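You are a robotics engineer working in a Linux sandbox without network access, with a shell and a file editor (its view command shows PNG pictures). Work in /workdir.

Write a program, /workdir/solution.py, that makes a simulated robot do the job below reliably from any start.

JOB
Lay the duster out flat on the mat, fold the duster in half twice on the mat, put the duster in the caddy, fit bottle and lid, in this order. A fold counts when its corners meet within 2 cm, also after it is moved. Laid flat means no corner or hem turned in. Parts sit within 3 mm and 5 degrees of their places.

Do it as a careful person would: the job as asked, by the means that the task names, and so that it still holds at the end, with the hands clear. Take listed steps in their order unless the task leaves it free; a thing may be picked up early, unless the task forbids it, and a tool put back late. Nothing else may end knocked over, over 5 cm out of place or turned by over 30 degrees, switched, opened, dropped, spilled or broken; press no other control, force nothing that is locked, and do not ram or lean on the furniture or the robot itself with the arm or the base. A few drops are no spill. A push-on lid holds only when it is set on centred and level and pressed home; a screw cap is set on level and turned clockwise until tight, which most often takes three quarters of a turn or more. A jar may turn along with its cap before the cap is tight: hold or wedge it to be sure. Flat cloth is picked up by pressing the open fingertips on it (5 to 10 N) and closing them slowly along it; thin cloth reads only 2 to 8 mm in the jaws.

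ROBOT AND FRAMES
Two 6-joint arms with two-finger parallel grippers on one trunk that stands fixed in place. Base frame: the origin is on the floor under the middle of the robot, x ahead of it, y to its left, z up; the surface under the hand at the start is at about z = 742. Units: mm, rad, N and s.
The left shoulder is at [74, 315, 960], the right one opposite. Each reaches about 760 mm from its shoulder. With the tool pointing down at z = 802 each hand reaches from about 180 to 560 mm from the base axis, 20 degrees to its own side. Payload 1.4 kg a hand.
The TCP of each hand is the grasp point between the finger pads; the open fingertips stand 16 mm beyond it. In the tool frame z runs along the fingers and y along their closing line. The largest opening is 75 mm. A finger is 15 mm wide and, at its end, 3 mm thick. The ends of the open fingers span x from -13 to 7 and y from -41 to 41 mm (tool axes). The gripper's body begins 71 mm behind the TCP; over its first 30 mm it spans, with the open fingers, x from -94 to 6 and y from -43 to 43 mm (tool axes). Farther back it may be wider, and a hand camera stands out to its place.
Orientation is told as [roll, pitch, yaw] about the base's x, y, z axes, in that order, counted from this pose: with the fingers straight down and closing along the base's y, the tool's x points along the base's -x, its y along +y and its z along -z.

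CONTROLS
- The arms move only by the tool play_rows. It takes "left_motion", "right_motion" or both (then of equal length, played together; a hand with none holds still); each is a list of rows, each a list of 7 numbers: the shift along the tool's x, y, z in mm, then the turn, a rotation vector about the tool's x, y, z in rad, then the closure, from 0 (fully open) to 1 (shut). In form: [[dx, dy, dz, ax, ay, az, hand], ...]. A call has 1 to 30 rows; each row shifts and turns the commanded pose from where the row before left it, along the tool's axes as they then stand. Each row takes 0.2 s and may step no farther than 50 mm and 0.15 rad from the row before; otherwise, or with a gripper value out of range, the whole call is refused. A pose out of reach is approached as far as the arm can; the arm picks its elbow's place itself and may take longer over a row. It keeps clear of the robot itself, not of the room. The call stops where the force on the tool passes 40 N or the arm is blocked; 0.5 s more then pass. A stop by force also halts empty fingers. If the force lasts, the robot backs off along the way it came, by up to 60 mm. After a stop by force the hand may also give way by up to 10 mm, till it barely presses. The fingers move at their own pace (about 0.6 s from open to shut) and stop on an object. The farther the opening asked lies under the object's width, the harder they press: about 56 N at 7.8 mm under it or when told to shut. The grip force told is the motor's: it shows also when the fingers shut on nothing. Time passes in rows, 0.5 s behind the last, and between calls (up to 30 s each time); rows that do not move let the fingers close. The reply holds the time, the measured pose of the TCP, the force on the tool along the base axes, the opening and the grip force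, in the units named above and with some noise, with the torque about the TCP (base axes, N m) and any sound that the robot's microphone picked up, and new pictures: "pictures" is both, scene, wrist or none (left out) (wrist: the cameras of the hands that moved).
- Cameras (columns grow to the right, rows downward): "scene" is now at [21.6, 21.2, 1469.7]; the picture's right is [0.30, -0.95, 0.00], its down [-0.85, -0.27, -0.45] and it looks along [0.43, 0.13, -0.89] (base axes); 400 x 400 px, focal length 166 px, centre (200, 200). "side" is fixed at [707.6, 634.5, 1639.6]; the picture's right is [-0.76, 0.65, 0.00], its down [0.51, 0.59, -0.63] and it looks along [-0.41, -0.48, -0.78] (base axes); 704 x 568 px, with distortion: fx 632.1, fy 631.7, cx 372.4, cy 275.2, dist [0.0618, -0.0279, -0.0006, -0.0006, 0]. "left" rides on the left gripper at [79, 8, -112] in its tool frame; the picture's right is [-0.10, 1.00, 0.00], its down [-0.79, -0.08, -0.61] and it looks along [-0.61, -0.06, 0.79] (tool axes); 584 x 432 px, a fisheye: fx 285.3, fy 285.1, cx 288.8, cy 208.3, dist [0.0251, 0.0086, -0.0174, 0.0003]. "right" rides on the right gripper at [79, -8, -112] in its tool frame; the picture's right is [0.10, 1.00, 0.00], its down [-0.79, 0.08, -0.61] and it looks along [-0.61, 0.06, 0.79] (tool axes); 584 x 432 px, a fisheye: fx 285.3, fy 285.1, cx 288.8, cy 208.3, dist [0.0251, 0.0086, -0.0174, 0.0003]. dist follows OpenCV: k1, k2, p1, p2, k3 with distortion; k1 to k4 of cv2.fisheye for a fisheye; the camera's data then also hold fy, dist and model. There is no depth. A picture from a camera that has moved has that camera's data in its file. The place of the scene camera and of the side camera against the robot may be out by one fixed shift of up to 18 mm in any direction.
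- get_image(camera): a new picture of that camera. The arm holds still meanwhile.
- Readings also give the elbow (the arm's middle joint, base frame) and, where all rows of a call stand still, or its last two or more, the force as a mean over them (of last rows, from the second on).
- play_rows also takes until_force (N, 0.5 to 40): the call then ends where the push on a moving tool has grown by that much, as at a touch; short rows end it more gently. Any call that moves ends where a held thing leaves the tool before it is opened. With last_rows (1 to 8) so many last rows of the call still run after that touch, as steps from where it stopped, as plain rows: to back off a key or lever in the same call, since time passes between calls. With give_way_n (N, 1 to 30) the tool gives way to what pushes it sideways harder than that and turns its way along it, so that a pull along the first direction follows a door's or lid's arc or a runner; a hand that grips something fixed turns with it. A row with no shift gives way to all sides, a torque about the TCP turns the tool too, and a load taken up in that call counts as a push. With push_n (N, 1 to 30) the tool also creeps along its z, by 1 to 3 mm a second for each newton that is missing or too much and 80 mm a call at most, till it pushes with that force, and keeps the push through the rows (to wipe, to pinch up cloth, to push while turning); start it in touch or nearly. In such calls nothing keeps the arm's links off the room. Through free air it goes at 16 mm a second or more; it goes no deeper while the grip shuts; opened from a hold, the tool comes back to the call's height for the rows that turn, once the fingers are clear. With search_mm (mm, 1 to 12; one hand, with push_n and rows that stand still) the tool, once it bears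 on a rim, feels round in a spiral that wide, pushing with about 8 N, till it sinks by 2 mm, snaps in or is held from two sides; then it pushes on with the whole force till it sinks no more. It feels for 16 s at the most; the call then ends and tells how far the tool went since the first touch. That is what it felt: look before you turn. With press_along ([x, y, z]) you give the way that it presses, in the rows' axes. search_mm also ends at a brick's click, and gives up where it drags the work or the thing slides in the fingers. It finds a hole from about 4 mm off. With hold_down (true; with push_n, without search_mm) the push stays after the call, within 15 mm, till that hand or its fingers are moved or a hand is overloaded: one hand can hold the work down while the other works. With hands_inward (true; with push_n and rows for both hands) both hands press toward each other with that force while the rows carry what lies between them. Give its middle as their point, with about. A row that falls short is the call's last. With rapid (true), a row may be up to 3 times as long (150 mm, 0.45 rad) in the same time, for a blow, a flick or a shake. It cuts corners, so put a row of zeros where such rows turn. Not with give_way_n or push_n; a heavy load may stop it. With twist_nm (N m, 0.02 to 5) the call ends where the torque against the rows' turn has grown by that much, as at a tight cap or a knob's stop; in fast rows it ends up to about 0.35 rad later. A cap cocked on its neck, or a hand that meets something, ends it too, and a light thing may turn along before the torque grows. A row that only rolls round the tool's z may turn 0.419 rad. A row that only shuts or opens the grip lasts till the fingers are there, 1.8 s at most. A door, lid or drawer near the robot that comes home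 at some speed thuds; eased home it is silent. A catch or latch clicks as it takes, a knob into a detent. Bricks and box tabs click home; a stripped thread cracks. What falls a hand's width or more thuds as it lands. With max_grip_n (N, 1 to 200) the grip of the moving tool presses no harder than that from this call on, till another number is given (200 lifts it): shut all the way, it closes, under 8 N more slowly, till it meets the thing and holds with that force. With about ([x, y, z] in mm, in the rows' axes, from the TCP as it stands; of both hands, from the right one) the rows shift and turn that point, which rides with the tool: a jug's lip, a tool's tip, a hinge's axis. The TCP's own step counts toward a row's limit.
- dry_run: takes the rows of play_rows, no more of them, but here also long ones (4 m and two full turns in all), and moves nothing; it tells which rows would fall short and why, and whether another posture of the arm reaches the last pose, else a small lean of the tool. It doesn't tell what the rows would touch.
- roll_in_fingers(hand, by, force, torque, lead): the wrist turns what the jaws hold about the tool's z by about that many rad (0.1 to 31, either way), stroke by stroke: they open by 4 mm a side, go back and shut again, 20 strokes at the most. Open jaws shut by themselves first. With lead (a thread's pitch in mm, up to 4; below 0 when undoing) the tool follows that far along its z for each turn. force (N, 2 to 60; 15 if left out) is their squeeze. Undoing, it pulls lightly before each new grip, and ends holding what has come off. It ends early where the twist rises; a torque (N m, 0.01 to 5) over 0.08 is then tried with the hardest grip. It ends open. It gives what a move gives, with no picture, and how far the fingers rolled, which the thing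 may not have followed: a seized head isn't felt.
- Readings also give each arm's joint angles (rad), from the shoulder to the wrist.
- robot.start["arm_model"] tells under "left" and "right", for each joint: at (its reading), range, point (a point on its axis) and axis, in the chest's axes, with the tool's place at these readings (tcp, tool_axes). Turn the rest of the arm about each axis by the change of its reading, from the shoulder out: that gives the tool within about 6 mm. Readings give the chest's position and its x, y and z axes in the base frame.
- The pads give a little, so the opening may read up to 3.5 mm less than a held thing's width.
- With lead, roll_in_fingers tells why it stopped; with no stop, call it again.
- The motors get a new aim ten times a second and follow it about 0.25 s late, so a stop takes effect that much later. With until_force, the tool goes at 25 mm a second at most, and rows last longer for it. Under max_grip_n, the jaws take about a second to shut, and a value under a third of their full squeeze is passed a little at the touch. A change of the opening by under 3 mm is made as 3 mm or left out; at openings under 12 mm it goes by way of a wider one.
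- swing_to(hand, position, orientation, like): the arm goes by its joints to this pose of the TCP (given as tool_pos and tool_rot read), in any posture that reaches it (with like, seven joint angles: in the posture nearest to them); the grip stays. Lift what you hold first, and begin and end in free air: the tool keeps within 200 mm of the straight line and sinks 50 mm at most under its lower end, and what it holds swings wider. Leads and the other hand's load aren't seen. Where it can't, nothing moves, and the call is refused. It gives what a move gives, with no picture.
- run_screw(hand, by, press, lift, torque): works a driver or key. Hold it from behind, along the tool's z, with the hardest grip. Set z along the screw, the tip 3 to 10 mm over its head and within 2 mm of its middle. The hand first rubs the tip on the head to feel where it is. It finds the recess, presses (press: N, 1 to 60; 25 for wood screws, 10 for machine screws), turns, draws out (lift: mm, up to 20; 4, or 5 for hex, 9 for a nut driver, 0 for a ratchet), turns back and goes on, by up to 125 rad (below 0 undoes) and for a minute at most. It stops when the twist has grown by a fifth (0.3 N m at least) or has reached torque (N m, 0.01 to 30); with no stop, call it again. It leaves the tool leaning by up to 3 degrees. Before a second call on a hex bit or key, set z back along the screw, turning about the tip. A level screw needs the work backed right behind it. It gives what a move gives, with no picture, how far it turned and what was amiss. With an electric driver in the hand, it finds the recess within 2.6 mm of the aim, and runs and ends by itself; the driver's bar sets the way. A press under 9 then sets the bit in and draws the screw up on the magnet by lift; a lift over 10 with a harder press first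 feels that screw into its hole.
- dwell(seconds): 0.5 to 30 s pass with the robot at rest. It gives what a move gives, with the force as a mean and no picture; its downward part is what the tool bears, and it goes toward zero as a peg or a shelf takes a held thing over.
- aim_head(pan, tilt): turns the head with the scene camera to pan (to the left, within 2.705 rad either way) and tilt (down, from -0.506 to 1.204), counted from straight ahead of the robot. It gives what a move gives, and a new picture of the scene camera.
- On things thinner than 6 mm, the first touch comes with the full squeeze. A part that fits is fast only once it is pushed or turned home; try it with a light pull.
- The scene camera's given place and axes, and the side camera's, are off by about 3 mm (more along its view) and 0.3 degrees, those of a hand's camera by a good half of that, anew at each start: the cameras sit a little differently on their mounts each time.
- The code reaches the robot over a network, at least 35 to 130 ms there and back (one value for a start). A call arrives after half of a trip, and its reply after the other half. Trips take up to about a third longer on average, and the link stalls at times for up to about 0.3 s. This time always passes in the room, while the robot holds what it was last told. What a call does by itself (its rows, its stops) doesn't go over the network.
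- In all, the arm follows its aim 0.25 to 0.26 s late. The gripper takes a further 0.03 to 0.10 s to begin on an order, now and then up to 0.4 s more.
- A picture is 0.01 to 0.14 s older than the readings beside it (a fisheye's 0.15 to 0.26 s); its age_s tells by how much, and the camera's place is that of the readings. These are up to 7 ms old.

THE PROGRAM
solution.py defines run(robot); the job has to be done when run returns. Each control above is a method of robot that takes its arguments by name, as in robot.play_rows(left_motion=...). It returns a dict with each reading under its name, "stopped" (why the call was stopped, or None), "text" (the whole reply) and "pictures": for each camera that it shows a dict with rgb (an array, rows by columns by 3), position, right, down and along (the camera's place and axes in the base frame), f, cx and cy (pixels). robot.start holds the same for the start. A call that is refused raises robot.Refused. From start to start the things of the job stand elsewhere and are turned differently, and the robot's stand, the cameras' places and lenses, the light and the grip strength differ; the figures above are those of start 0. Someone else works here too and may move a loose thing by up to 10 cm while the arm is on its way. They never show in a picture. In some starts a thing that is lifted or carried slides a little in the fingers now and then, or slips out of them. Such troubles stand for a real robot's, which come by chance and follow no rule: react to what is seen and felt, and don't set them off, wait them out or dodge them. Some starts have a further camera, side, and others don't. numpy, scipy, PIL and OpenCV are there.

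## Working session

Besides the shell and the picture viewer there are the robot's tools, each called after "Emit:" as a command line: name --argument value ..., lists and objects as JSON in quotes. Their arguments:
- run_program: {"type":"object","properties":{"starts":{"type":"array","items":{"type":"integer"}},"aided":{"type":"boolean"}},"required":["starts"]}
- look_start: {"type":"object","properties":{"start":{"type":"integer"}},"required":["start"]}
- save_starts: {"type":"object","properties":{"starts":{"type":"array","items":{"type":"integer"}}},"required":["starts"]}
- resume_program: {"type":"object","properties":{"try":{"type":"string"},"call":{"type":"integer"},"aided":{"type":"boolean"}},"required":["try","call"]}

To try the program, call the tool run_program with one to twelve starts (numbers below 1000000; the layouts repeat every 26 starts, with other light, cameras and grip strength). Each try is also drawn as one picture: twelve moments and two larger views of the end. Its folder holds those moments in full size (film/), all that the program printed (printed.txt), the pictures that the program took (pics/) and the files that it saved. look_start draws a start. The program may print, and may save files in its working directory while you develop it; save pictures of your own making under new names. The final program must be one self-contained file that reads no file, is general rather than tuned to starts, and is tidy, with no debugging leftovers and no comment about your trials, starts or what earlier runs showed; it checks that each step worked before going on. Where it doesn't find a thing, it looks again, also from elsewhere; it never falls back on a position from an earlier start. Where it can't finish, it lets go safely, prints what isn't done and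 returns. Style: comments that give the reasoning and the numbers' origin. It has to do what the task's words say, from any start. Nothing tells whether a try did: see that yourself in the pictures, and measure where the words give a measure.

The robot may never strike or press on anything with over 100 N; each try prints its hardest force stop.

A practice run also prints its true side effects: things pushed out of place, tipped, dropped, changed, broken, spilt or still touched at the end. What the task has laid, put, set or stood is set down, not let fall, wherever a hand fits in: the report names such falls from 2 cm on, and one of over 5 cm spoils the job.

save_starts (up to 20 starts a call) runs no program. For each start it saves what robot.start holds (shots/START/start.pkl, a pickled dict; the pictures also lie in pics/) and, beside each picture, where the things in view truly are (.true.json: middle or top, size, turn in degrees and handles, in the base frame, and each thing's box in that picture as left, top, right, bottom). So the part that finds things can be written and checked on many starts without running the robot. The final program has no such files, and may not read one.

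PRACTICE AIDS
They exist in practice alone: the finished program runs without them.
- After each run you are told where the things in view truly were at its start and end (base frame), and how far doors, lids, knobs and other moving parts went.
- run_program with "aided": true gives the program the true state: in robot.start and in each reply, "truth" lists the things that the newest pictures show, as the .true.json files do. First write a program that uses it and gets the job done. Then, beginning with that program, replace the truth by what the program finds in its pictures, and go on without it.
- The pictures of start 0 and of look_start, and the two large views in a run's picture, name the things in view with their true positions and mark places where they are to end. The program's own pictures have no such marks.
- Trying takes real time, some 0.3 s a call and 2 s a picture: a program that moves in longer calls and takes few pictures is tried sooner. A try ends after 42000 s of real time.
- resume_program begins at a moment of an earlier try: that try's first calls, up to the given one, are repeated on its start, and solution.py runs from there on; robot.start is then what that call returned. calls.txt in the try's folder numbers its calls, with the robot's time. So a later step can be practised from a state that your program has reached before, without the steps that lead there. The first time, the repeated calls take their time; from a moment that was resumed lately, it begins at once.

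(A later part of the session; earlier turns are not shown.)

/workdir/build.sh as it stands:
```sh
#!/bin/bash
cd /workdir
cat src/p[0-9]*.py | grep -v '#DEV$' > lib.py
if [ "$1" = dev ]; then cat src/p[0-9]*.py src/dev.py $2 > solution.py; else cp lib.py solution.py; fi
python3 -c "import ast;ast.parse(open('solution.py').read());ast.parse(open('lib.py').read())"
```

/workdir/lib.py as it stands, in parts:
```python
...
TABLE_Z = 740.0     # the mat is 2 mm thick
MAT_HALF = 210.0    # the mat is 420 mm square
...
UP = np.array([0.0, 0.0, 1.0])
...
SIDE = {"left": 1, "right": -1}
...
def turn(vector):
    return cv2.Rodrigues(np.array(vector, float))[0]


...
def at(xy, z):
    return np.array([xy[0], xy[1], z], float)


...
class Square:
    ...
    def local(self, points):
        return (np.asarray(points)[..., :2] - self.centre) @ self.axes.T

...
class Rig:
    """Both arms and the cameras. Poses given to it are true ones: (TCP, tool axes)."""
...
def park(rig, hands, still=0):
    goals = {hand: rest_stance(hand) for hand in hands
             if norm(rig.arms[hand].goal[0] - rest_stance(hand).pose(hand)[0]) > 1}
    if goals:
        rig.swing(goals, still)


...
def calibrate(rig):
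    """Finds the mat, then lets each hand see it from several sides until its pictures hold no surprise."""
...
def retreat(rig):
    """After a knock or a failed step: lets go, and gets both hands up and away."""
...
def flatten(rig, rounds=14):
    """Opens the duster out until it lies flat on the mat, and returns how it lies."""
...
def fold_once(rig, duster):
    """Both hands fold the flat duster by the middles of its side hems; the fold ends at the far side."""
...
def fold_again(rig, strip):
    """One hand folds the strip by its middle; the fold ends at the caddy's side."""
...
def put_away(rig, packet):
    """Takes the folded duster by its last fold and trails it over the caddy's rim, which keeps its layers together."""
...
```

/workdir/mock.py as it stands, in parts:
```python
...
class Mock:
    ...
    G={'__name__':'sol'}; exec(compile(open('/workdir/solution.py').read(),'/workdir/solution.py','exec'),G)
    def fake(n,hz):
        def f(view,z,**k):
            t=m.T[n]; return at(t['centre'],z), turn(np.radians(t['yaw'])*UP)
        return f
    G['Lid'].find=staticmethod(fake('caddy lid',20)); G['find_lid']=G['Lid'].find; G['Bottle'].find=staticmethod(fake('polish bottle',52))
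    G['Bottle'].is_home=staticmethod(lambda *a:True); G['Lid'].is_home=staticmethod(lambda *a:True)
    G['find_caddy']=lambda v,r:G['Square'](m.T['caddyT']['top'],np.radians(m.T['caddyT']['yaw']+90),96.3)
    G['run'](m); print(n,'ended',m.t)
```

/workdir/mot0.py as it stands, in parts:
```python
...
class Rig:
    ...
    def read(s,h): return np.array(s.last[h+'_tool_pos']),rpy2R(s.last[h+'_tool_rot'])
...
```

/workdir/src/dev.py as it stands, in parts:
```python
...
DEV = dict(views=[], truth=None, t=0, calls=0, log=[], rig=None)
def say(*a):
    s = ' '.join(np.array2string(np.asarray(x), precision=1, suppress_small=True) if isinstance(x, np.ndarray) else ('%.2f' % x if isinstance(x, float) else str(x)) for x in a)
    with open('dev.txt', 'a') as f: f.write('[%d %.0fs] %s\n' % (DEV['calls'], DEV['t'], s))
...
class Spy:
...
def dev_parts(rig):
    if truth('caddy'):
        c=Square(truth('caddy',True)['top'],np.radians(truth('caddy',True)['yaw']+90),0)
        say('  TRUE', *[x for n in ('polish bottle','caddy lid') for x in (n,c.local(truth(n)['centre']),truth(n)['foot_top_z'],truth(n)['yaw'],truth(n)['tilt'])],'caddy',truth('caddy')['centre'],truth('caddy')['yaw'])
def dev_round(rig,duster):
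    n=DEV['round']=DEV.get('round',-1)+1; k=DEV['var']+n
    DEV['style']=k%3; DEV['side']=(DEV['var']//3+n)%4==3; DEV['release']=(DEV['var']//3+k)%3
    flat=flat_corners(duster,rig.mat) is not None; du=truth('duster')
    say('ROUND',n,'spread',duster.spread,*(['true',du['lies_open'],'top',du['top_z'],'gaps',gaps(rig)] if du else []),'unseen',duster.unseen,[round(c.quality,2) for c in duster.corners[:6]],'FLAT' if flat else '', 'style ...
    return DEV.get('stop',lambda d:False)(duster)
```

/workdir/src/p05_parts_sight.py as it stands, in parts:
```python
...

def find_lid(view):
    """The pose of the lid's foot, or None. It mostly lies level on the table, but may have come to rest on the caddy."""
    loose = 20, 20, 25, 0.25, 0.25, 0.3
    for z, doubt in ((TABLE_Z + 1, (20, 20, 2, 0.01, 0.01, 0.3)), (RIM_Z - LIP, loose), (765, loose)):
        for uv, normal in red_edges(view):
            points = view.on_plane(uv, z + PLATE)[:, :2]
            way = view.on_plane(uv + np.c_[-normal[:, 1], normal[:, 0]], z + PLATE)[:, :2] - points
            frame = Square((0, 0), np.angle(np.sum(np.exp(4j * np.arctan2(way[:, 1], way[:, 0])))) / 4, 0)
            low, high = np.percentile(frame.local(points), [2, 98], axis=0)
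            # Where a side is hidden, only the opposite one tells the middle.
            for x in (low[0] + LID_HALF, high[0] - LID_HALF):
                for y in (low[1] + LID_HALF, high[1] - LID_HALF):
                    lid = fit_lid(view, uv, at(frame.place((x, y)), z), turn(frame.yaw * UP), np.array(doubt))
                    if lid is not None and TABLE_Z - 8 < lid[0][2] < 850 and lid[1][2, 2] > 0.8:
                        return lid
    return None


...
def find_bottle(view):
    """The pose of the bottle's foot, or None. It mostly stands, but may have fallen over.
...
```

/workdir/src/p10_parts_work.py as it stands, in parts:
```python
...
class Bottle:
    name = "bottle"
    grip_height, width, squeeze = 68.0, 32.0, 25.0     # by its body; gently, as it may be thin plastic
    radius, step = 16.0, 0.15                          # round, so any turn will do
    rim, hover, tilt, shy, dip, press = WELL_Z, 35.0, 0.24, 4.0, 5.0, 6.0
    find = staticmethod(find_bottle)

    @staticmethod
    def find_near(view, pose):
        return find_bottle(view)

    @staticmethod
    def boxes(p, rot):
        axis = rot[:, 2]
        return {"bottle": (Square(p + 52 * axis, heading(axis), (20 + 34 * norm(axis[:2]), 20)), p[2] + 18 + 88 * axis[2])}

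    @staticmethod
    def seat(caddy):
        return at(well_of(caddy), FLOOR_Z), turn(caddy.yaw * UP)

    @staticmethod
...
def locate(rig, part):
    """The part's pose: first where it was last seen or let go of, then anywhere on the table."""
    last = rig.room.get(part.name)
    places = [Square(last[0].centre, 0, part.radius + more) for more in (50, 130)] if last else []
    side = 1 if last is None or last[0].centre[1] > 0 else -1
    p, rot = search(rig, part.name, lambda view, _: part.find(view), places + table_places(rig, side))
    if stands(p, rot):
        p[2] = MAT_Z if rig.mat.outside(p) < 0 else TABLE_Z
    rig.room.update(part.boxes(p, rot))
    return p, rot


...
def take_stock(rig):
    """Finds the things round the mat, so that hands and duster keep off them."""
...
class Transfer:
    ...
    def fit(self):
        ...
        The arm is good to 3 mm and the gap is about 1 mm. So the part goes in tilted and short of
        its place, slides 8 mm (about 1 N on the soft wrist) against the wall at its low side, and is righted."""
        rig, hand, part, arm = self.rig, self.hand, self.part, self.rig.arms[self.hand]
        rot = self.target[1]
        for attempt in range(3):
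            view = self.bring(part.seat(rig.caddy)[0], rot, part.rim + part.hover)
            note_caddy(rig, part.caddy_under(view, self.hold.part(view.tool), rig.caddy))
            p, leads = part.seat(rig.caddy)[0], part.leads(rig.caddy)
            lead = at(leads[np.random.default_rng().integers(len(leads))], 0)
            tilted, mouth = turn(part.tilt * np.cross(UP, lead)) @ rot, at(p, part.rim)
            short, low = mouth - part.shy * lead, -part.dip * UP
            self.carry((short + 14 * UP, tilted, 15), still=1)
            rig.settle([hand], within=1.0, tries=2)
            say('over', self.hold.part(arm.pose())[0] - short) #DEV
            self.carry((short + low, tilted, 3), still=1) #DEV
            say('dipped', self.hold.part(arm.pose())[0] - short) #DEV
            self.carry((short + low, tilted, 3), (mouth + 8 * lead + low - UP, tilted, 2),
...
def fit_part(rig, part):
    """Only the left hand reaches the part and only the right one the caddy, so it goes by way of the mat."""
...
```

```bash
cd /workdir; python3 - <<'E'
import re
p='src/p05_parts_sight.py'; s=open(p).read()
s=s.replace('''def find_lid(view):
    """The pose of the lid's foot, or None. It mostly lies level on the table, but may have come to rest on the caddy."""
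''','''def find_lid(view, mat):
    """The pose of the lid's foot, or None. It mostly lies level on the table, but may have come to rest on the caddy.

    What looks like it beyond the mat is a picture on the leaflet."""
''')
s=s.replace('''                    if lid is not None and TABLE_Z - 8 < lid[0][2] < 850 and lid[1][2, 2] > 0.8:
                        return lid''','''                    if lid and TABLE_Z - 8 < lid[0][2] < 850 and lid[1][2, 2] > 0.8 and mat.local(lid[0])[0] < MAT_HALF:
                        return lid''')
open(p,'w').write(s)
p='src/p10_parts_work.py'; s=open(p).read()
s=s.replace('''    find = staticmethod(find_bottle)

''','''
    @staticmethod
    def find(view, mat):
        return find_bottle(view)

''')
s=s.replace("lambda view, _: part.find(view)","lambda view, _: part.find(view, rig.mat)")
s=s.replace("leads[np.random.default_rng().integers(len(leads))]","leads[attempt % len(leads)]")
open(p,'w').write(s)
s=open('mock.py').read()
i=s.index("    def fake(n,hz):")
s=s[:i]+'''    def fake(n,hz):
        def f(view,*a,**k):
            t=m.T[n]; return at(t['centre'],741 if t['centre'][2]<800 else t['centre'][2]-hz), turn(np.radians(t['yaw'])*UP)
        return f
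    for P,n,hz in ((G['Lid'],'caddy lid',20),(G['Bottle'],'polish bottle',52)):
        P.find=P.find_near=staticmethod(fake(n,hz)); P.is_home=staticmethod(lambda *a:True); P.caddy_under=staticmethod(lambda v,p,c:c)
    G['find_caddy']=lambda *a:G['Square'](m.T['caddyT']['top'],np.radians(m.T['caddyT']['yaw']+90),96.3)
    G['run'](m); print(sys.argv[1],'ended',m.t)
'''
open('mock.py','w').write(s)
E
cat > e6.py <<'E'
def run(robot):
    robot=Spy(robot); rig=Rig(robot); DEV['limit']=520; DEV['edge']=DEV['var']%2
    try:
        calibrate(rig); DEV['rig']=rig; take_stock(rig)
        DEV['stop']=lambda d: DEV['t']>330 or (DEV['t']>270 and d.spread>.85)
        try:
            d=flatten(rig); say('FLATTEN ENDED',d.spread)
            if d.spread>.75:
                s=fold_once(rig,d); say('DONE fold1'); p=fold_again(rig,s); say('DONE fold2'); put_away(rig,p); say('DONE away')
        except Failed as e: say('FAILED cloth',e); retreat(rig)
        DEV['limit']=DEV['t']+330
        for part in (Bottle,Lid):
            try: fit_part(rig,part); say('DONE',part.name)
            except Failed as e: say('GAVE UP',e)
            dev_parts(rig)
        park(rig,SIDE)
    except TimeUp: say('TIME UP')
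E
./build.sh dev e6.py; (time python3 mock.py 0) 2>&1 | tail -20; grep -v '^\S* \S* view' /tmp/mock_start0/dev.txt | cut -c1-220
```

```text
0 ended 417.3999999999999

real	0m49.303s
user	1m2.612s
sys	0m2.056s
[19 31s] ROUND 0 spread 0.21 true 0.20 top 810.00 gaps [ 83.7 160.8  76.6 116.6  82.9 183.5] unseen 0 [np.float64(0.93), np.float64(0.81), np.float64(0.46), np.float64(0.38), np.float64(0.24), np.float64(0.24)]  style 0 
[19 31s] pair 0.20 0.20
[26 42s] PINCH left Corner [475.   12.4 745. ] q 0.93 angle 1.60 own 1 13.93 bite 40 draw 20.00 cost 0.00 yaw 56 pitch -0.00 shift [ 1.1 -0.7  0. ] err [-16.   13.6 -30.5] F [0. 0. 0.]
[27 44s] shut [1.6]
[28 46s] lifted [1.6]
[39 71s] PINCH right Spot [465.8  62.3 744. ] q 0.00 angle 0.00 own 1 38.48 bite 40 draw 0.00 cost 0.24 yaw -6 pitch 0.30 shift [ 0. -0.  0.] err [-26.1 -17.5 -36.2] F [0. 0. 0.]
[40 73s] shut [1.6]
[41 74s] lifted [1.6]
[43 80s] stretch 279.10 264.10 [0. 0. 0.] [0. 0. 0.]
[44 80s] lay way 1 start -179.06 end 190.00 twist -0.62 width 260.10 release 0
[48 90s]   tips left [557.6 181.5 721.7] w 1.60
[49 90s]   tips right [553.8 -87.5 721. ] w 1.60
[51 91s]   tips left [544.1 176.2 740. ] w 40.00
[52 91s]   tips right [553.8 -87.5 721. ] w 40.00
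[56 99s] ROUND 1 spread 0.65 true 0.20 top 810.00 gaps [ 83.7 160.8  76.6 116.6  82.9 183.5] unseen 0 [np.float64(1.0), np.float64(0.84), np.float64(0.81)]  style 1 False 1
[56 99s] pair 0.93 0.11
[63 108s] PINCH left Corner [572.7 202.3 743.8] q 0.84 angle 1.09 own 3 44.31 bite 45 draw 0.00 cost 0.19 yaw -117 pitch -0.00 shift [0.8 0.1 0. ] err [-27.9   4.9 -33.4] F [0. 0. 0.]
[63 108s] PINCH right Corner [573.  -94.9 743. ] q 1.00 angle 1.59 own 1 154.21 bite 44 draw 22.00 cost 0.28 yaw 0 pitch 0.35 shift [ 0.2 -0.2  0. ] err [-33.8 -11.1 -39.9] F [0. 0. 0.]
[64 110s] shut [1.6, 1.6]
[65 112s] lifted [1.6, 1.6]
[67 117s] stretch 229.32 234.11 [0. 0. 0.] [0. 0. 0.]
[68 119s] stretch 249.32 254.04 [0. 0. 0.] [0. 0. 0.]
[69 120s] stretch 269.32 265.02 [0. 0. 0.] [0. 0. 0.]
[70 121s] stretch 289.32 260.38 [0. 0. 0.] [0. 0. 0.]
[71 121s] lay way 1 start -179.06 end 190.00 twist -0.03 width 256.38 release 1
[75 129s]   tips left [551.7 181.4 721.8] w 1.60
[76 129s]   tips right [553.7 -83.7 720.2] w 1.60
[78 131s]   tips left [551.7 181.4 721.8] w 45.00
[79 131s]   tips right [565.2 -99.7 740.3] w 44.00
[84 139s] ROUND 2 spread 0.99 true 0.20 top 810.00 gaps [ 83.7 160.8  76.6 116.6  82.9 183.5] unseen 0 [np.float64(1.0), np.float64(1.0), np.float64(1.0), np.float64(0.33), np.float64(0.25)]  style 2 False 2
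[84 139s] pair 0.86 0.04
[91 149s] PINCH left Corner [573.  203.7 744.1] q 1.00 angle 1.56 own 3 44.57 bite 48 draw -24.00 cost 0.80 yaw -89 pitch -0.00 shift [ 0.7 -0.6  0. ] err [-19.    1.8 -31.8] F [0. 0. 0.]
[91 149s] PINCH right Corner [572.  -95.2 743.7] q 1.00 angle 1.56 own 1 152.49 bite 48 draw 24.00 cost 0.29 yaw 0 pitch 0.35 shift [0.1 1.4 0. ] err [-34.1 -10.8 -39.7] F [0. 0. 0.]
[92 151s] shut [1.6, 1.6]
[93 152s] lifted [1.6, 1.6]
[95 158s] stretch 240.01 244.83 [0. 0. 0.] [0. 0. 0.]
[96 159s] stretch 260.01 264.77 [0. 0. 0.] [0. 0. 0.]
[97 160s] stretch 280.01 262.70 [0. 0. 0.] [0. 0. 0.]
[98 160s] lay way 1 start -179.06 end 190.00 twist -0.19 width 258.70 release 2
[102 169s]   tips left [557.5 180.8 721.6] w 1.60
[103 169s]   tips right [554.  -85.3 720.5] w 1.60
[105 171s]   tips left [589.7 177.4 729.1] w 48.00
[106 171s]   tips right [ 561.5 -102.9  740.6] w 48.00
[111 179s] ROUND 3 spread 1.03 true 0.20 top 810.00 gaps [ 83.7 160.8  76.6 116.6  82.9 183.5] unseen 0 [np.float64(1.0), np.float64(1.0), np.float64(1.0), np.float64(1.0)] FLAT style 0 True 0
[111 179s] FLATTEN ENDED 1.03
[118 187s] PINCH left Spot [424.4 203.7 744. ] q 0.00 angle 0.00 own 2 46.94 bite 44.00 draw 0.00 cost 0.00 yaw -90 pitch -0.00 shift [0. 1. 0.] err [-17.6   2.6 -20.4] F [0. 0. 0.]
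[118 187s] PINCH right Spot [424.  -94.5 744. ] q 0.00 angle 0.00 own 1 132.32 bite 44.00 draw 0.00 cost 0.00 yaw 89 pitch -0.00 shift [-0. -1.  0.] err [-15.3  -6.6 -24.6] F [0. 0. 0.]
[119 189s] shut [1.6, 1.6]
[120 191s] lifted [1.6, 1.6]
[122 193s]   tips left [428.2 192.  917.8] w 1.60
[123 193s]   tips right [427.9 -82.5 918.6] w 1.60
[128 201s]   tips left [454.8 186.4 756.8] w 1.60
[129 201s]   tips right [454.1 -77.2 757.2] w 1.60
[131 202s]   tips left [454.8 186.4 756.8] w 26.00
[132 202s]   tips right [454.1 -77.2 757.2] w 26.00
[136 210s] FOLD size [148.5 298.4] at [349.2  54.6] yaw -0.00 stray -0.55 0.72 spread 0.51 gaps [ 83.7 160.8  76.6 116.6  82.9 183.5] top 810.00 open 0.20
[136 210s] DONE fold1
[143 220s] PINCH left Spot [423.4  54.4 744. ] q 0.00 angle 0.00 own 1 61.04 bite 44.00 draw 0.00 cost 0.00 yaw 0 pitch -0.00 shift [ 0. -0.  0.] err [-11.   12.7 -24.3] F [0. 0. 0.]
[144 222s] shut [1.6]
[145 224s] lifted [1.6]
[147 226s]   tips left [348.9  50.1 917.6] w 1.60
[151 233s]   tips left [352.3 -60.5 757.4] w 1.60
[153 234s]   tips left [352.3 -60.5 757.4] w 26.00
[157 239s] FOLD size [148.8 148.7] at [348.8 -20.4] yaw -0.00 stray -0.89 0.81 spread 0.26 gaps [ 83.7 160.8  76.6 116.6  82.9 183.5] top 810.00 open 0.20
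[157 239s] DONE fold2
[166 253s] PINCH right Spot [348.6 -94.7 744. ] q 0.00 angle 0.00 own 1 176.08 bite 44.00 draw 22.00 cost 0.00 yaw 0 pitch -0.00 shift [-0. -0.  0.] err [-11.1 -11.6 -22.8] F [0. 0. 0.]
[167 256s] shut [1.6]
[168 257s] lifted [1.6]
[170 261s]   tips right [ 339.1 -124.4  927. ] w 1.60
[173 266s]   tips right [ 332.  -310.1  749.8] w 1.60
[178 272s] FAILED cloth the duster was not found
[190 290s] picked bottle left [0. 0. 0.] 31 pitch 0.15
[192 294s] in hand [0. 0. 0. 0.] 0.00
[210 322s] picked bottle right [0. 0. 0.] 31 pitch 0.05
[212 326s] in hand [0. 0. 0. 0.] 0.00
[215 330s] over [-0.1  0.2 16.8]
[216 332s] dipped [ -6.9  -0.9 -15.7]
[217 337s] eased [  5.8   0.6 -22.2] [0. 0. 0.]
[218 339s] pressed [-13.8  -1.9 -25.3] [0. 0. 0.] 31
[220 340s]   TRUE polish bottle [130.   -3.2] [740.0, 844.0] 109.00 0 caddy lid [-58. 702.] [740.0, 780.0] -96.00 0 caddy [364.0, -245.0, 767.0] -90.00
[224 344s] DONE bottle
[224 344s]   TRUE polish bottle [130.   -3.2] [740.0, 844.0] 109.00 0 caddy lid [-58. 702.] [740.0, 780.0] -96.00 0 caddy [364.0, -245.0, 767.0] -90.00
[234 358s] picked lid left [0. 0. 0.] 32 pitch 0.00
[236 364s] in hand [0. 0. 0.] [0. 0. 0.]
[254 392s] picked lid right [0. 0. 0.] 32 pitch 0.25
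[256 399s] in hand [0. 0. 0.] [0. 0. 0.]
[259 402s] over [-4.8 -1.9  7.3]
[260 404s] dipped [-6.2 -2.2 -9.8]
[261 409s] eased [ -7.   -1.2 -25.9] [0. 0. 0.]
[262 410s] pressed [-51.7  -8.7 -29.9] [0. 0. 0.] 32
[264 412s]   TRUE polish bottle [130.   -3.2] [740.0, 844.0] 109.00 0 caddy lid [15.8  2.6] [740.0, 780.0] -96.00 0 caddy [364.0, -245.0, 767.0] -90.00
[268 415s] DONE lid
[268 415s]   TRUE polish bottle [130.   -3.2] [740.0, 844.0] 109.00 0 caddy lid [15.8  2.6] [740.0, 780.0] -96.00 0 caddy [364.0, -245.0, 767.0] -90.00
```

```bash
cd /workdir; sed -i "s/DEV\['t'\]>330 or (DEV\['t'\]>270 and d.spread>.85)/DEV['t']>290 or (DEV['t']>235 and d.spread>.85)/; s/DEV\['limit'\]=520/DEV['limit']=470/; s/DEV\['t'\]+330/DEV['t']+300/" e6.py; sed -i 's/\[round(c.quality,2) for c in duster.corners\[:6\]\]/[round(float(c.quality),2) for c in duster.corners[:6]]/' src/dev.py; ./build.sh dev e6.py
```

```text
(no output)
```

Emit:
run_program --starts '[12,13,14,15,16,17,18,19,20,21,22,23]' --aided true

```text
start 12: the program ran to its end; ended at 619 s after 349 calls; force stops 1, the hardest at 45 N; side effects: none; picture: runs/011_start12/film.png
truly, at the start (base frame, mm): duster middle [474.0, 141.0, 763.0], its own corners [[491.0, 145.0, 743.0], [497.0, 56.0, 753.0], [500.0, 198.0, 761.0], [501.0, 248.0, 743.0]], 24% lying open; mat top [480.0, 150.0, 742.0], turned -90.0 degrees; caddy top [440.0, -195.0, 744.0], turned -90.0 degrees; polish bottle middle [736.0, 417.0, 792.0], turned -101.0 degrees; caddy lid middle [421.0, 558.0, 760.0], turned -118.0 degrees; caddy middle [464.0, -195.0, 767.0], turned -90.0 degrees
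truly, at the end (base frame, mm): duster middle [417.0, 116.0, 747.0], its own corners [[522.0, -12.0, 743.0], [527.0, 150.0, 755.0], [283.0, 201.0, 744.0], [266.0, -11.0, 743.0]], 72% lying open; mat top [480.0, 150.0, 742.0], turned -90.0 degrees; caddy top [440.0, -195.0, 744.0], turned -90.0 degrees; polish bottle middle [736.0, 417.0, 792.0], turned -101.0 degrees; caddy lid middle [372.0, 86.0, 764.0], turned 179.0 degrees; caddy middle [464.0, -195.0, 767.0], turned -90.0 degrees
while fitting the bottle: the jaws missed the bottle
while fitting the bottle: the jaws missed the bottle
while fitting the bottle: the bottle is no longer where it was
while fitting the bottle: the bottle is no longer where it was
while fitting the bottle: the jaws missed the bottle
while fitting the bottle: the bottle is no longer where it was
while fitting the bottle: the bottle is no longer where it was
while fitting the bottle: the bottle is no longer where it was
while fitting the bottle: the bottle is no longer where it was
while fitting the bottle: the bottle is no longer where it was
while fitting the lid: the lid is no longer where it was
while fitting the lid: stopped in row 7 (left hand): the force on the tool passed its limit at 45 N (the readings are from after the stop); the commanded pose is now the measured one
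while fitting the lid: the lid is no longer where it was

start 13: the program ran to its end; ended at 459 s after 240 calls; force stops 0; side effects: none; picture: runs/011_start13/film.png
truly, at the start (base frame, mm): duster middle [488.0, -54.0, 765.0], its own corners [[495.0, -65.0, 743.0], [535.0, -142.0, 750.0], [484.0, -2.0, 782.0], [506.0, 38.0, 743.0]], 24% lying open; mat top [480.0, 0.0, 742.0], turned -90.0 degrees; caddy top [440.0, -345.0, 744.0], turned -90.0 degrees; polish bottle middle [612.0, 278.0, 792.0], turned 95.0 degrees; caddy lid middle [407.0, 299.0, 761.0], turned -157.0 degrees; caddy middle [464.0, -345.0, 767.0], turned -90.0 degrees
truly, at the end (base frame, mm): duster middle [327.0, -157.0, 758.0], its own corners [[334.0, -186.0, 743.0], [362.0, -95.0, 747.0], [242.0, -177.0, 752.0], [377.0, -186.0, 748.0]], 18% lying open; mat top [480.0, 0.0, 742.0], turned -90.0 degrees; caddy top [439.0, -345.0, 744.0], turned -90.0 degrees; polish bottle middle [565.0, -346.0, 796.0], turned 0.0 degrees; caddy lid middle [439.0, -345.0, 807.0], turned 180.0 degrees; caddy middle [463.0, -345.0, 767.0], turned -90.0 degrees

start 14: the program ran to its end; ended at 599 s after 332 calls; force stops 0; side effects: none; picture: runs/011_start14/film.png
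truly, at the start (base frame, mm): duster middle [471.0, 20.0, 762.0], its own corners [[479.0, 15.0, 743.0], [521.0, -73.0, 743.0], [438.0, 68.0, 762.0], [466.0, 119.0, 743.0]], 21% lying open; mat top [430.0, 0.0, 742.0], turned -90.0 degrees; caddy top [390.0, -345.0, 744.0], turned -90.0 degrees; polish bottle middle [546.0, 336.0, 792.0], turned 2.0 degrees; caddy lid middle [388.0, 395.0, 760.0], turned -14.0 degrees; caddy middle [414.0, -345.0, 767.0], turned -90.0 degrees
truly, at the end (base frame, mm): duster middle [323.0, -30.0, 747.0], its own corners [[363.0, 150.0, 744.0], [397.0, -64.0, 744.0], [213.0, -157.0, 742.0], [441.0, -69.0, 743.0]], 43% lying open; mat top [430.0, 0.0, 742.0], turned -90.0 degrees; polish bottle middle [516.0, -345.0, 796.0], turned -44.0 degrees; caddy lid middle [391.0, -344.0, 807.0], turned -90.0 degrees; caddy middle [414.0, -345.0, 767.0], turned -90.0 degrees
while fitting the lid: stopped in row 8 (right hand): the held thing left the tool; the commanded pose is now the measured one

start 15: the program ran to its end; ended at 584 s after 326 calls; force stops 1, the hardest at 79 N; side effects: lc polish is still touched; picture: runs/011_start15/film.png
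truly, at the start (base frame, mm): duster middle [457.0, 90.0, 766.0], its own corners [[454.0, 79.0, 745.0], [504.0, 23.0, 743.0], [455.0, 166.0, 773.0], [432.0, 176.0, 743.0]], 23% lying open; mat top [480.0, 100.0, 742.0], turned -90.0 degrees; caddy top [440.0, -245.0, 744.0], turned -90.0 degrees; polish bottle middle [472.0, 334.0, 792.0], turned -104.0 degrees; caddy lid middle [461.0, 491.0, 760.0], turned 84.0 degrees; caddy middle [464.0, -245.0, 767.0], turned -90.0 degrees
truly, at the end (base frame, mm): duster middle [293.0, 61.0, 743.0], its own corners [[228.0, -89.0, 727.0], [230.0, -76.0, 725.0], [269.0, 210.0, 741.0], [233.0, 196.0, 709.0]], 46% lying open; mat top [480.0, 100.0, 742.0], turned -90.0 degrees; caddy top [432.0, -252.0, 744.0], turned -92.0 degrees; polish bottle middle [547.0, -261.0, 878.0], turned 164.0 degrees; caddy lid middle [461.0, 491.0, 760.0], turned 84.0 degrees; caddy middle [456.0, -253.0, 767.0], turned -92.0 degrees; leaflet middle [838.0, 50.0, 873.0], turned -81.0 degrees

start 16: the program ran to its end; ended at 606 s after 314 calls; force stops 0; side effects: lc lid is still touched; picture: runs/011_start16/film.png
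truly, at the start (base frame, mm): duster middle [473.0, 5.0, 765.0], its own corners [[478.0, -7.0, 743.0], [527.0, -65.0, 743.0], [468.0, 70.0, 769.0], [521.0, 110.0, 743.0]], 19% lying open; mat top [480.0, 0.0, 742.0], turned -90.0 degrees; caddy top [440.0, -345.0, 744.0], turned -90.0 degrees; polish bottle middle [635.0, 290.0, 792.0], turned 38.0 degrees; caddy lid middle [473.0, 371.0, 760.0], turned 98.0 degrees; caddy middle [464.0, -345.0, 767.0], turned -90.0 degrees
truly, at the end (base frame, mm): duster middle [318.0, -131.0, 758.0], its own corners [[383.0, -106.0, 743.0], [272.0, -27.0, 743.0], [341.0, -76.0, 743.0], [288.0, -216.0, 741.0]], 25% lying open; mat top [480.0, 0.0, 742.0], turned -90.0 degrees; caddy top [437.0, -343.0, 744.0], turned -90.0 degrees; polish bottle middle [562.0, -343.0, 796.0], turned -73.0 degrees; caddy lid middle [357.0, 2.0, 779.0], turned 88.0 degrees; caddy middle [461.0, -343.0, 767.0], turned -90.0 degrees
while fitting the lid: the jaws missed the lid

start 17: the program ran to its end; ended at 495 s after 257 calls; force stops 0; side effects: none; picture: runs/011_start17/film.png
truly, at the start (base frame, mm): duster middle [434.0, 84.0, 768.0], its own corners [[439.0, 86.0, 745.0], [483.0, 11.0, 743.0], [402.0, 122.0, 774.0], [444.0, 184.0, 745.0]], 18% lying open; mat top [480.0, 100.0, 742.0], turned -90.0 degrees; caddy top [440.0, -245.0, 744.0], turned -90.0 degrees; polish bottle middle [624.0, 383.0, 792.0], turned 105.0 degrees; caddy lid middle [438.0, 506.0, 760.0], turned -176.0 degrees; caddy middle [464.0, -245.0, 767.0], turned -90.0 degrees
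truly, at the end (base frame, mm): duster middle [374.0, 258.0, 750.0], its own corners [[379.0, 264.0, 772.0], [381.0, 148.0, 747.0], [424.0, 131.0, 743.0], [461.0, 286.0, 743.0]], 29% lying open; mat top [480.0, 100.0, 742.0], turned -90.0 degrees; caddy top [439.0, -245.0, 744.0], turned -90.0 degrees; polish bottle middle [564.0, -244.0, 796.0], turned 22.0 degrees; caddy lid middle [438.0, -244.0, 807.0], turned 90.0 degrees; caddy middle [463.0, -245.0, 767.0], turned -90.0 degrees

start 18: the program ran to its end; ended at 584 s after 323 calls; force stops 1, the hardest at 56 N; side effects: none; picture: runs/011_start18/film.png
truly, at the start (base frame, mm): duster middle [535.0, -40.0, 763.0], its own corners [[529.0, -44.0, 743.0], [564.0, -137.0, 743.0], [505.0, -8.0, 769.0], [555.0, 39.0, 743.0]], 23% lying open; mat top [480.0, 0.0, 742.0], turned -90.0 degrees; caddy top [440.0, -345.0, 744.0], turned -90.0 degrees; polish bottle middle [536.0, 274.0, 792.0], turned -32.0 degrees; caddy lid middle [487.0, 455.0, 760.0], turned -69.0 degrees; caddy middle [464.0, -345.0, 767.0], turned -90.0 degrees
truly, at the end (base frame, mm): duster middle [325.0, 12.0, 747.0], its own corners [[254.0, 153.0, 747.0], [251.0, -132.0, 745.0], [268.0, -119.0, 742.0], [306.0, 167.0, 743.0]], 48% lying open; mat top [480.0, 0.0, 742.0], turned -90.0 degrees; caddy top [439.0, -345.0, 744.0], turned -90.0 degrees; polish bottle middle [404.0, 10.0, 794.0], turned -20.0 degrees; caddy lid middle [487.0, 455.0, 760.0], turned -69.0 degrees; caddy middle [463.0, -345.0, 767.0], turned -90.0 degrees

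start 19: the program ran to its end; ended at 701 s after 371 calls; force stops 0; side effects: lc lid is still touched; picture: runs/011_start19/film.png
truly, at the start (base frame, mm): duster middle [392.0, -75.0, 768.0], its own corners [[390.0, -62.0, 749.0], [429.0, -136.0, 743.0], [384.0, -26.0, 785.0], [393.0, 32.0, 743.0]], 17% lying open; mat top [380.0, -50.0, 742.0], turned -90.0 degrees; caddy top [340.0, -395.0, 744.0], turned -90.0 degrees; polish bottle middle [385.0, 191.0, 792.0], turned -104.0 degrees; caddy lid middle [412.0, 375.0, 760.0], turned 144.0 degrees; caddy middle [364.0, -395.0, 767.0], turned -90.0 degrees; leaflet middle [751.0, -157.0, 873.0], turned -94.0 degrees
truly, at the end (base frame, mm): duster middle [372.0, -356.0, 758.0], its own corners [[362.0, -249.0, 822.0], [364.0, -290.0, 823.0], [329.0, -403.0, 745.0], [326.0, -372.0, 754.0]], 25% lying open; mat top [380.0, -50.0, 742.0], turned -90.0 degrees; polish bottle middle [539.0, -415.0, 755.0], turned -98.0 degrees; caddy lid middle [371.0, -387.0, 836.0], turned 98.0 degrees; caddy middle [367.0, -376.0, 767.0], turned -83.0 degrees; leaflet middle [751.0, -157.0, 873.0], turned -94.0 degrees
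while fitting the bottle: the bottle is out of reach
while fitting the bottle: the bottle is out of reach
while fitting the bottle: the bottle is out of reach
while fitting the bottle: the bottle is out of reach
while fitting the bottle: the bottle is out of reach
while fitting the bottle: the bottle is out of reach
while fitting the bottle: the bottle is out of reach
while fitting the bottle: the bottle is out of reach
while fitting the bottle: the bottle is out of reach
while fitting the lid: stopped in row 6 (left hand): the held thing left the tool; the commanded pose is now the measured one
while fitting the lid: the jaws missed the lid

start 20: the program ran to its end; ended at 603 s after 359 calls; force stops 2, the hardest at 88 N; side effects: none; picture: runs/011_start20/film.png
truly, at the start (base frame, mm): duster middle [479.0, 58.0, 764.0], its own corners [[471.0, 53.0, 743.0], [506.0, -30.0, 746.0], [464.0, 77.0, 759.0], [508.0, 153.0, 743.0]], 23% lying open; mat top [430.0, 100.0, 742.0], turned -90.0 degrees; caddy top [390.0, -245.0, 744.0], turned -90.0 degrees; polish bottle middle [505.0, 457.0, 792.0], turned -162.0 degrees; caddy lid middle [334.0, 409.0, 760.0], turned 177.0 degrees; caddy middle [414.0, -245.0, 767.0], turned -90.0 degrees
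truly, at the end (base frame, mm): duster middle [314.0, -5.0, 746.0], its own corners [[387.0, -113.0, 741.0], [488.0, 82.0, 749.0], [239.0, 163.0, 745.0], [250.0, -64.0, 743.0]], 75% lying open; mat top [430.0, 100.0, 742.0], turned -90.0 degrees; caddy top [390.0, -245.0, 744.0], turned -90.0 degrees; polish bottle middle [491.0, 370.0, 755.0], turned -58.0 degrees; caddy lid middle [273.0, 352.0, 761.0], turned -177.0 degrees; leaflet middle [777.0, 43.0, 873.0], turned -92.0 degrees; caddy middle [414.0, -245.0, 767.0], turned -90.0 degrees
while fitting the bottle: the bottle is no longer where it was
while fitting the bottle: the bottle is no longer where it was
while fitting the bottle: the jaws missed the bottle
while fitting the bottle: stopped in row 10 (left hand): the force on the tool passed its limit at 46 N (the readings are from after the stop); the commanded pose is now the measured one
while fitting the bottle: the bottle is out of reach
while fitting the bottle: the bottle is out of reach
while fitting the bottle: stopped in row 17 (left hand): the force on the tool passed its limit at 88 N (the readings are from after the stop); the commanded pose is now the measured one
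while fitting the bottle: the bottle is no longer where it was
while fitting the bottle: the bottle is no longer where it was
while fitting the lid: the caddy was not found
while fitting the lid: the lid is no longer where it was
while fitting the lid: the lid is no longer where it was
while fitting the lid: the lid is no longer where it was

start 21: the program ran to its end; ended at 659 s after 370 calls; force stops 0; side effects: lc lid is still touched; picture: runs/011_start21/film.png
truly, at the start (base frame, mm): duster middle [474.0, 124.0, 765.0], its own corners [[465.0, 121.0, 743.0], [479.0, 39.0, 743.0], [483.0, 162.0, 760.0], [529.0, 197.0, 743.0]], 22% lying open; mat top [430.0, 150.0, 742.0], turned -90.0 degrees; caddy top [390.0, -195.0, 744.0], turned -90.0 degrees; polish bottle middle [611.0, 562.0, 792.0], turned 89.0 degrees; caddy lid middle [383.0, 462.0, 760.0], turned -89.0 degrees; caddy middle [414.0, -195.0, 767.0], turned -90.0 degrees
truly, at the end (base frame, mm): duster middle [390.0, -143.0, 765.0], its own corners [[326.0, -172.0, 746.0], [432.0, -92.0, 749.0], [444.0, -61.0, 744.0], [316.0, -128.0, 745.0]], 26% lying open; mat top [430.0, 150.0, 742.0], turned -90.0 degrees; caddy top [390.0, -197.0, 744.0], turned -89.0 degrees; polish bottle middle [515.0, -195.0, 796.0], turned -25.0 degrees; caddy lid middle [390.0, -201.0, 817.0], turned -180.0 degrees; caddy middle [414.0, -197.0, 767.0], turned -89.0 degrees
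while opening out the duster: stopped in row 4 (right hand): the arm was blocked (hand on something outside); the commanded pose is now the measured one
while fitting the lid: the jaws missed the lid
while fitting the lid: the caddy was not found

start 22: the program ran to its end; ended at 639 s after 349 calls; force stops 1, the hardest at 45 N; side effects: none; picture: runs/011_start22/film.png
truly, at the start (base frame, mm): duster middle [453.0, -52.0, 763.0], its own corners [[439.0, -59.0, 744.0], [476.0, -139.0, 743.0], [438.0, -12.0, 768.0], [487.0, 41.0, 743.0]], 20% lying open; mat top [430.0, -50.0, 742.0], turned -90.0 degrees; caddy top [390.0, -395.0, 744.0], turned -90.0 degrees; polish bottle middle [705.0, 241.0, 792.0], turned -111.0 degrees; caddy lid middle [374.0, 264.0, 760.0], turned -84.0 degrees; caddy middle [414.0, -395.0, 767.0], turned -90.0 degrees
truly, at the end (base frame, mm): duster middle [364.0, -50.0, 757.0], its own corners [[364.0, -104.0, 751.0], [410.0, 59.0, 744.0], [290.0, -45.0, 747.0], [274.0, -116.0, 743.0]], 28% lying open; mat top [430.0, -50.0, 742.0], turned -90.0 degrees; caddy top [390.0, -395.0, 744.0], turned -90.0 degrees; polish bottle middle [406.0, -9.0, 795.0], turned -144.0 degrees; caddy lid middle [374.0, 264.0, 760.0], turned -84.0 degrees
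while fitting the bottle: the bottle is no longer where it was
while fitting the bottle: the bottle is no longer where it was
while fitting the bottle: the bottle is no longer where it was
while fitting the bottle: stopped in row 5 (left hand): the force on the tool passed its limit at 45 N (the readings are from after the stop); the commanded pose is now the measured one
while fitting the bottle: the bottle is out of reach
while fitting the bottle: the bottle is out of reach
while fitting the bottle: the caddy was not found
while fitting the bottle: the caddy was not found

start 23: the program ran to its end; ended at 718 s after 361 calls; force stops 0; side effects: none; picture: runs/011_start23/film.png
truly, at the start (base frame, mm): duster middle [452.0, 56.0, 765.0], its own corners [[450.0, 42.0, 743.0], [514.0, -10.0, 743.0], [431.0, 122.0, 765.0], [433.0, 160.0, 743.0]], 22% lying open; mat top [480.0, 50.0, 742.0], turned -90.0 degrees; caddy top [440.0, -295.0, 744.0], turned -90.0 degrees; polish bottle middle [590.0, 370.0, 792.0], turned -10.0 degrees; caddy lid middle [399.0, 454.0, 760.0], turned -177.0 degrees; caddy middle [464.0, -295.0, 767.0], turned -90.0 degrees
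truly, at the end (base frame, mm): duster middle [424.0, -262.0, 769.0], its own corners [[437.0, -144.0, 743.0], [445.0, -146.0, 743.0], [341.0, -311.0, 745.0], [461.0, -267.0, 745.0]], 29% lying open; mat top [480.0, 50.0, 742.0], turned -90.0 degrees; caddy top [429.0, -310.0, 744.0], turned -91.0 degrees; polish bottle middle [391.0, 2.0, 794.0], turned -62.0 degrees; caddy lid middle [399.0, 454.0, 760.0], turned -177.0 degrees; caddy middle [453.0, -310.0, 767.0], turned -91.0 degrees
while fitting the bottle: the caddy was not found
while fitting the bottle: the caddy was not found
while fitting the bottle: the caddy was not found
```

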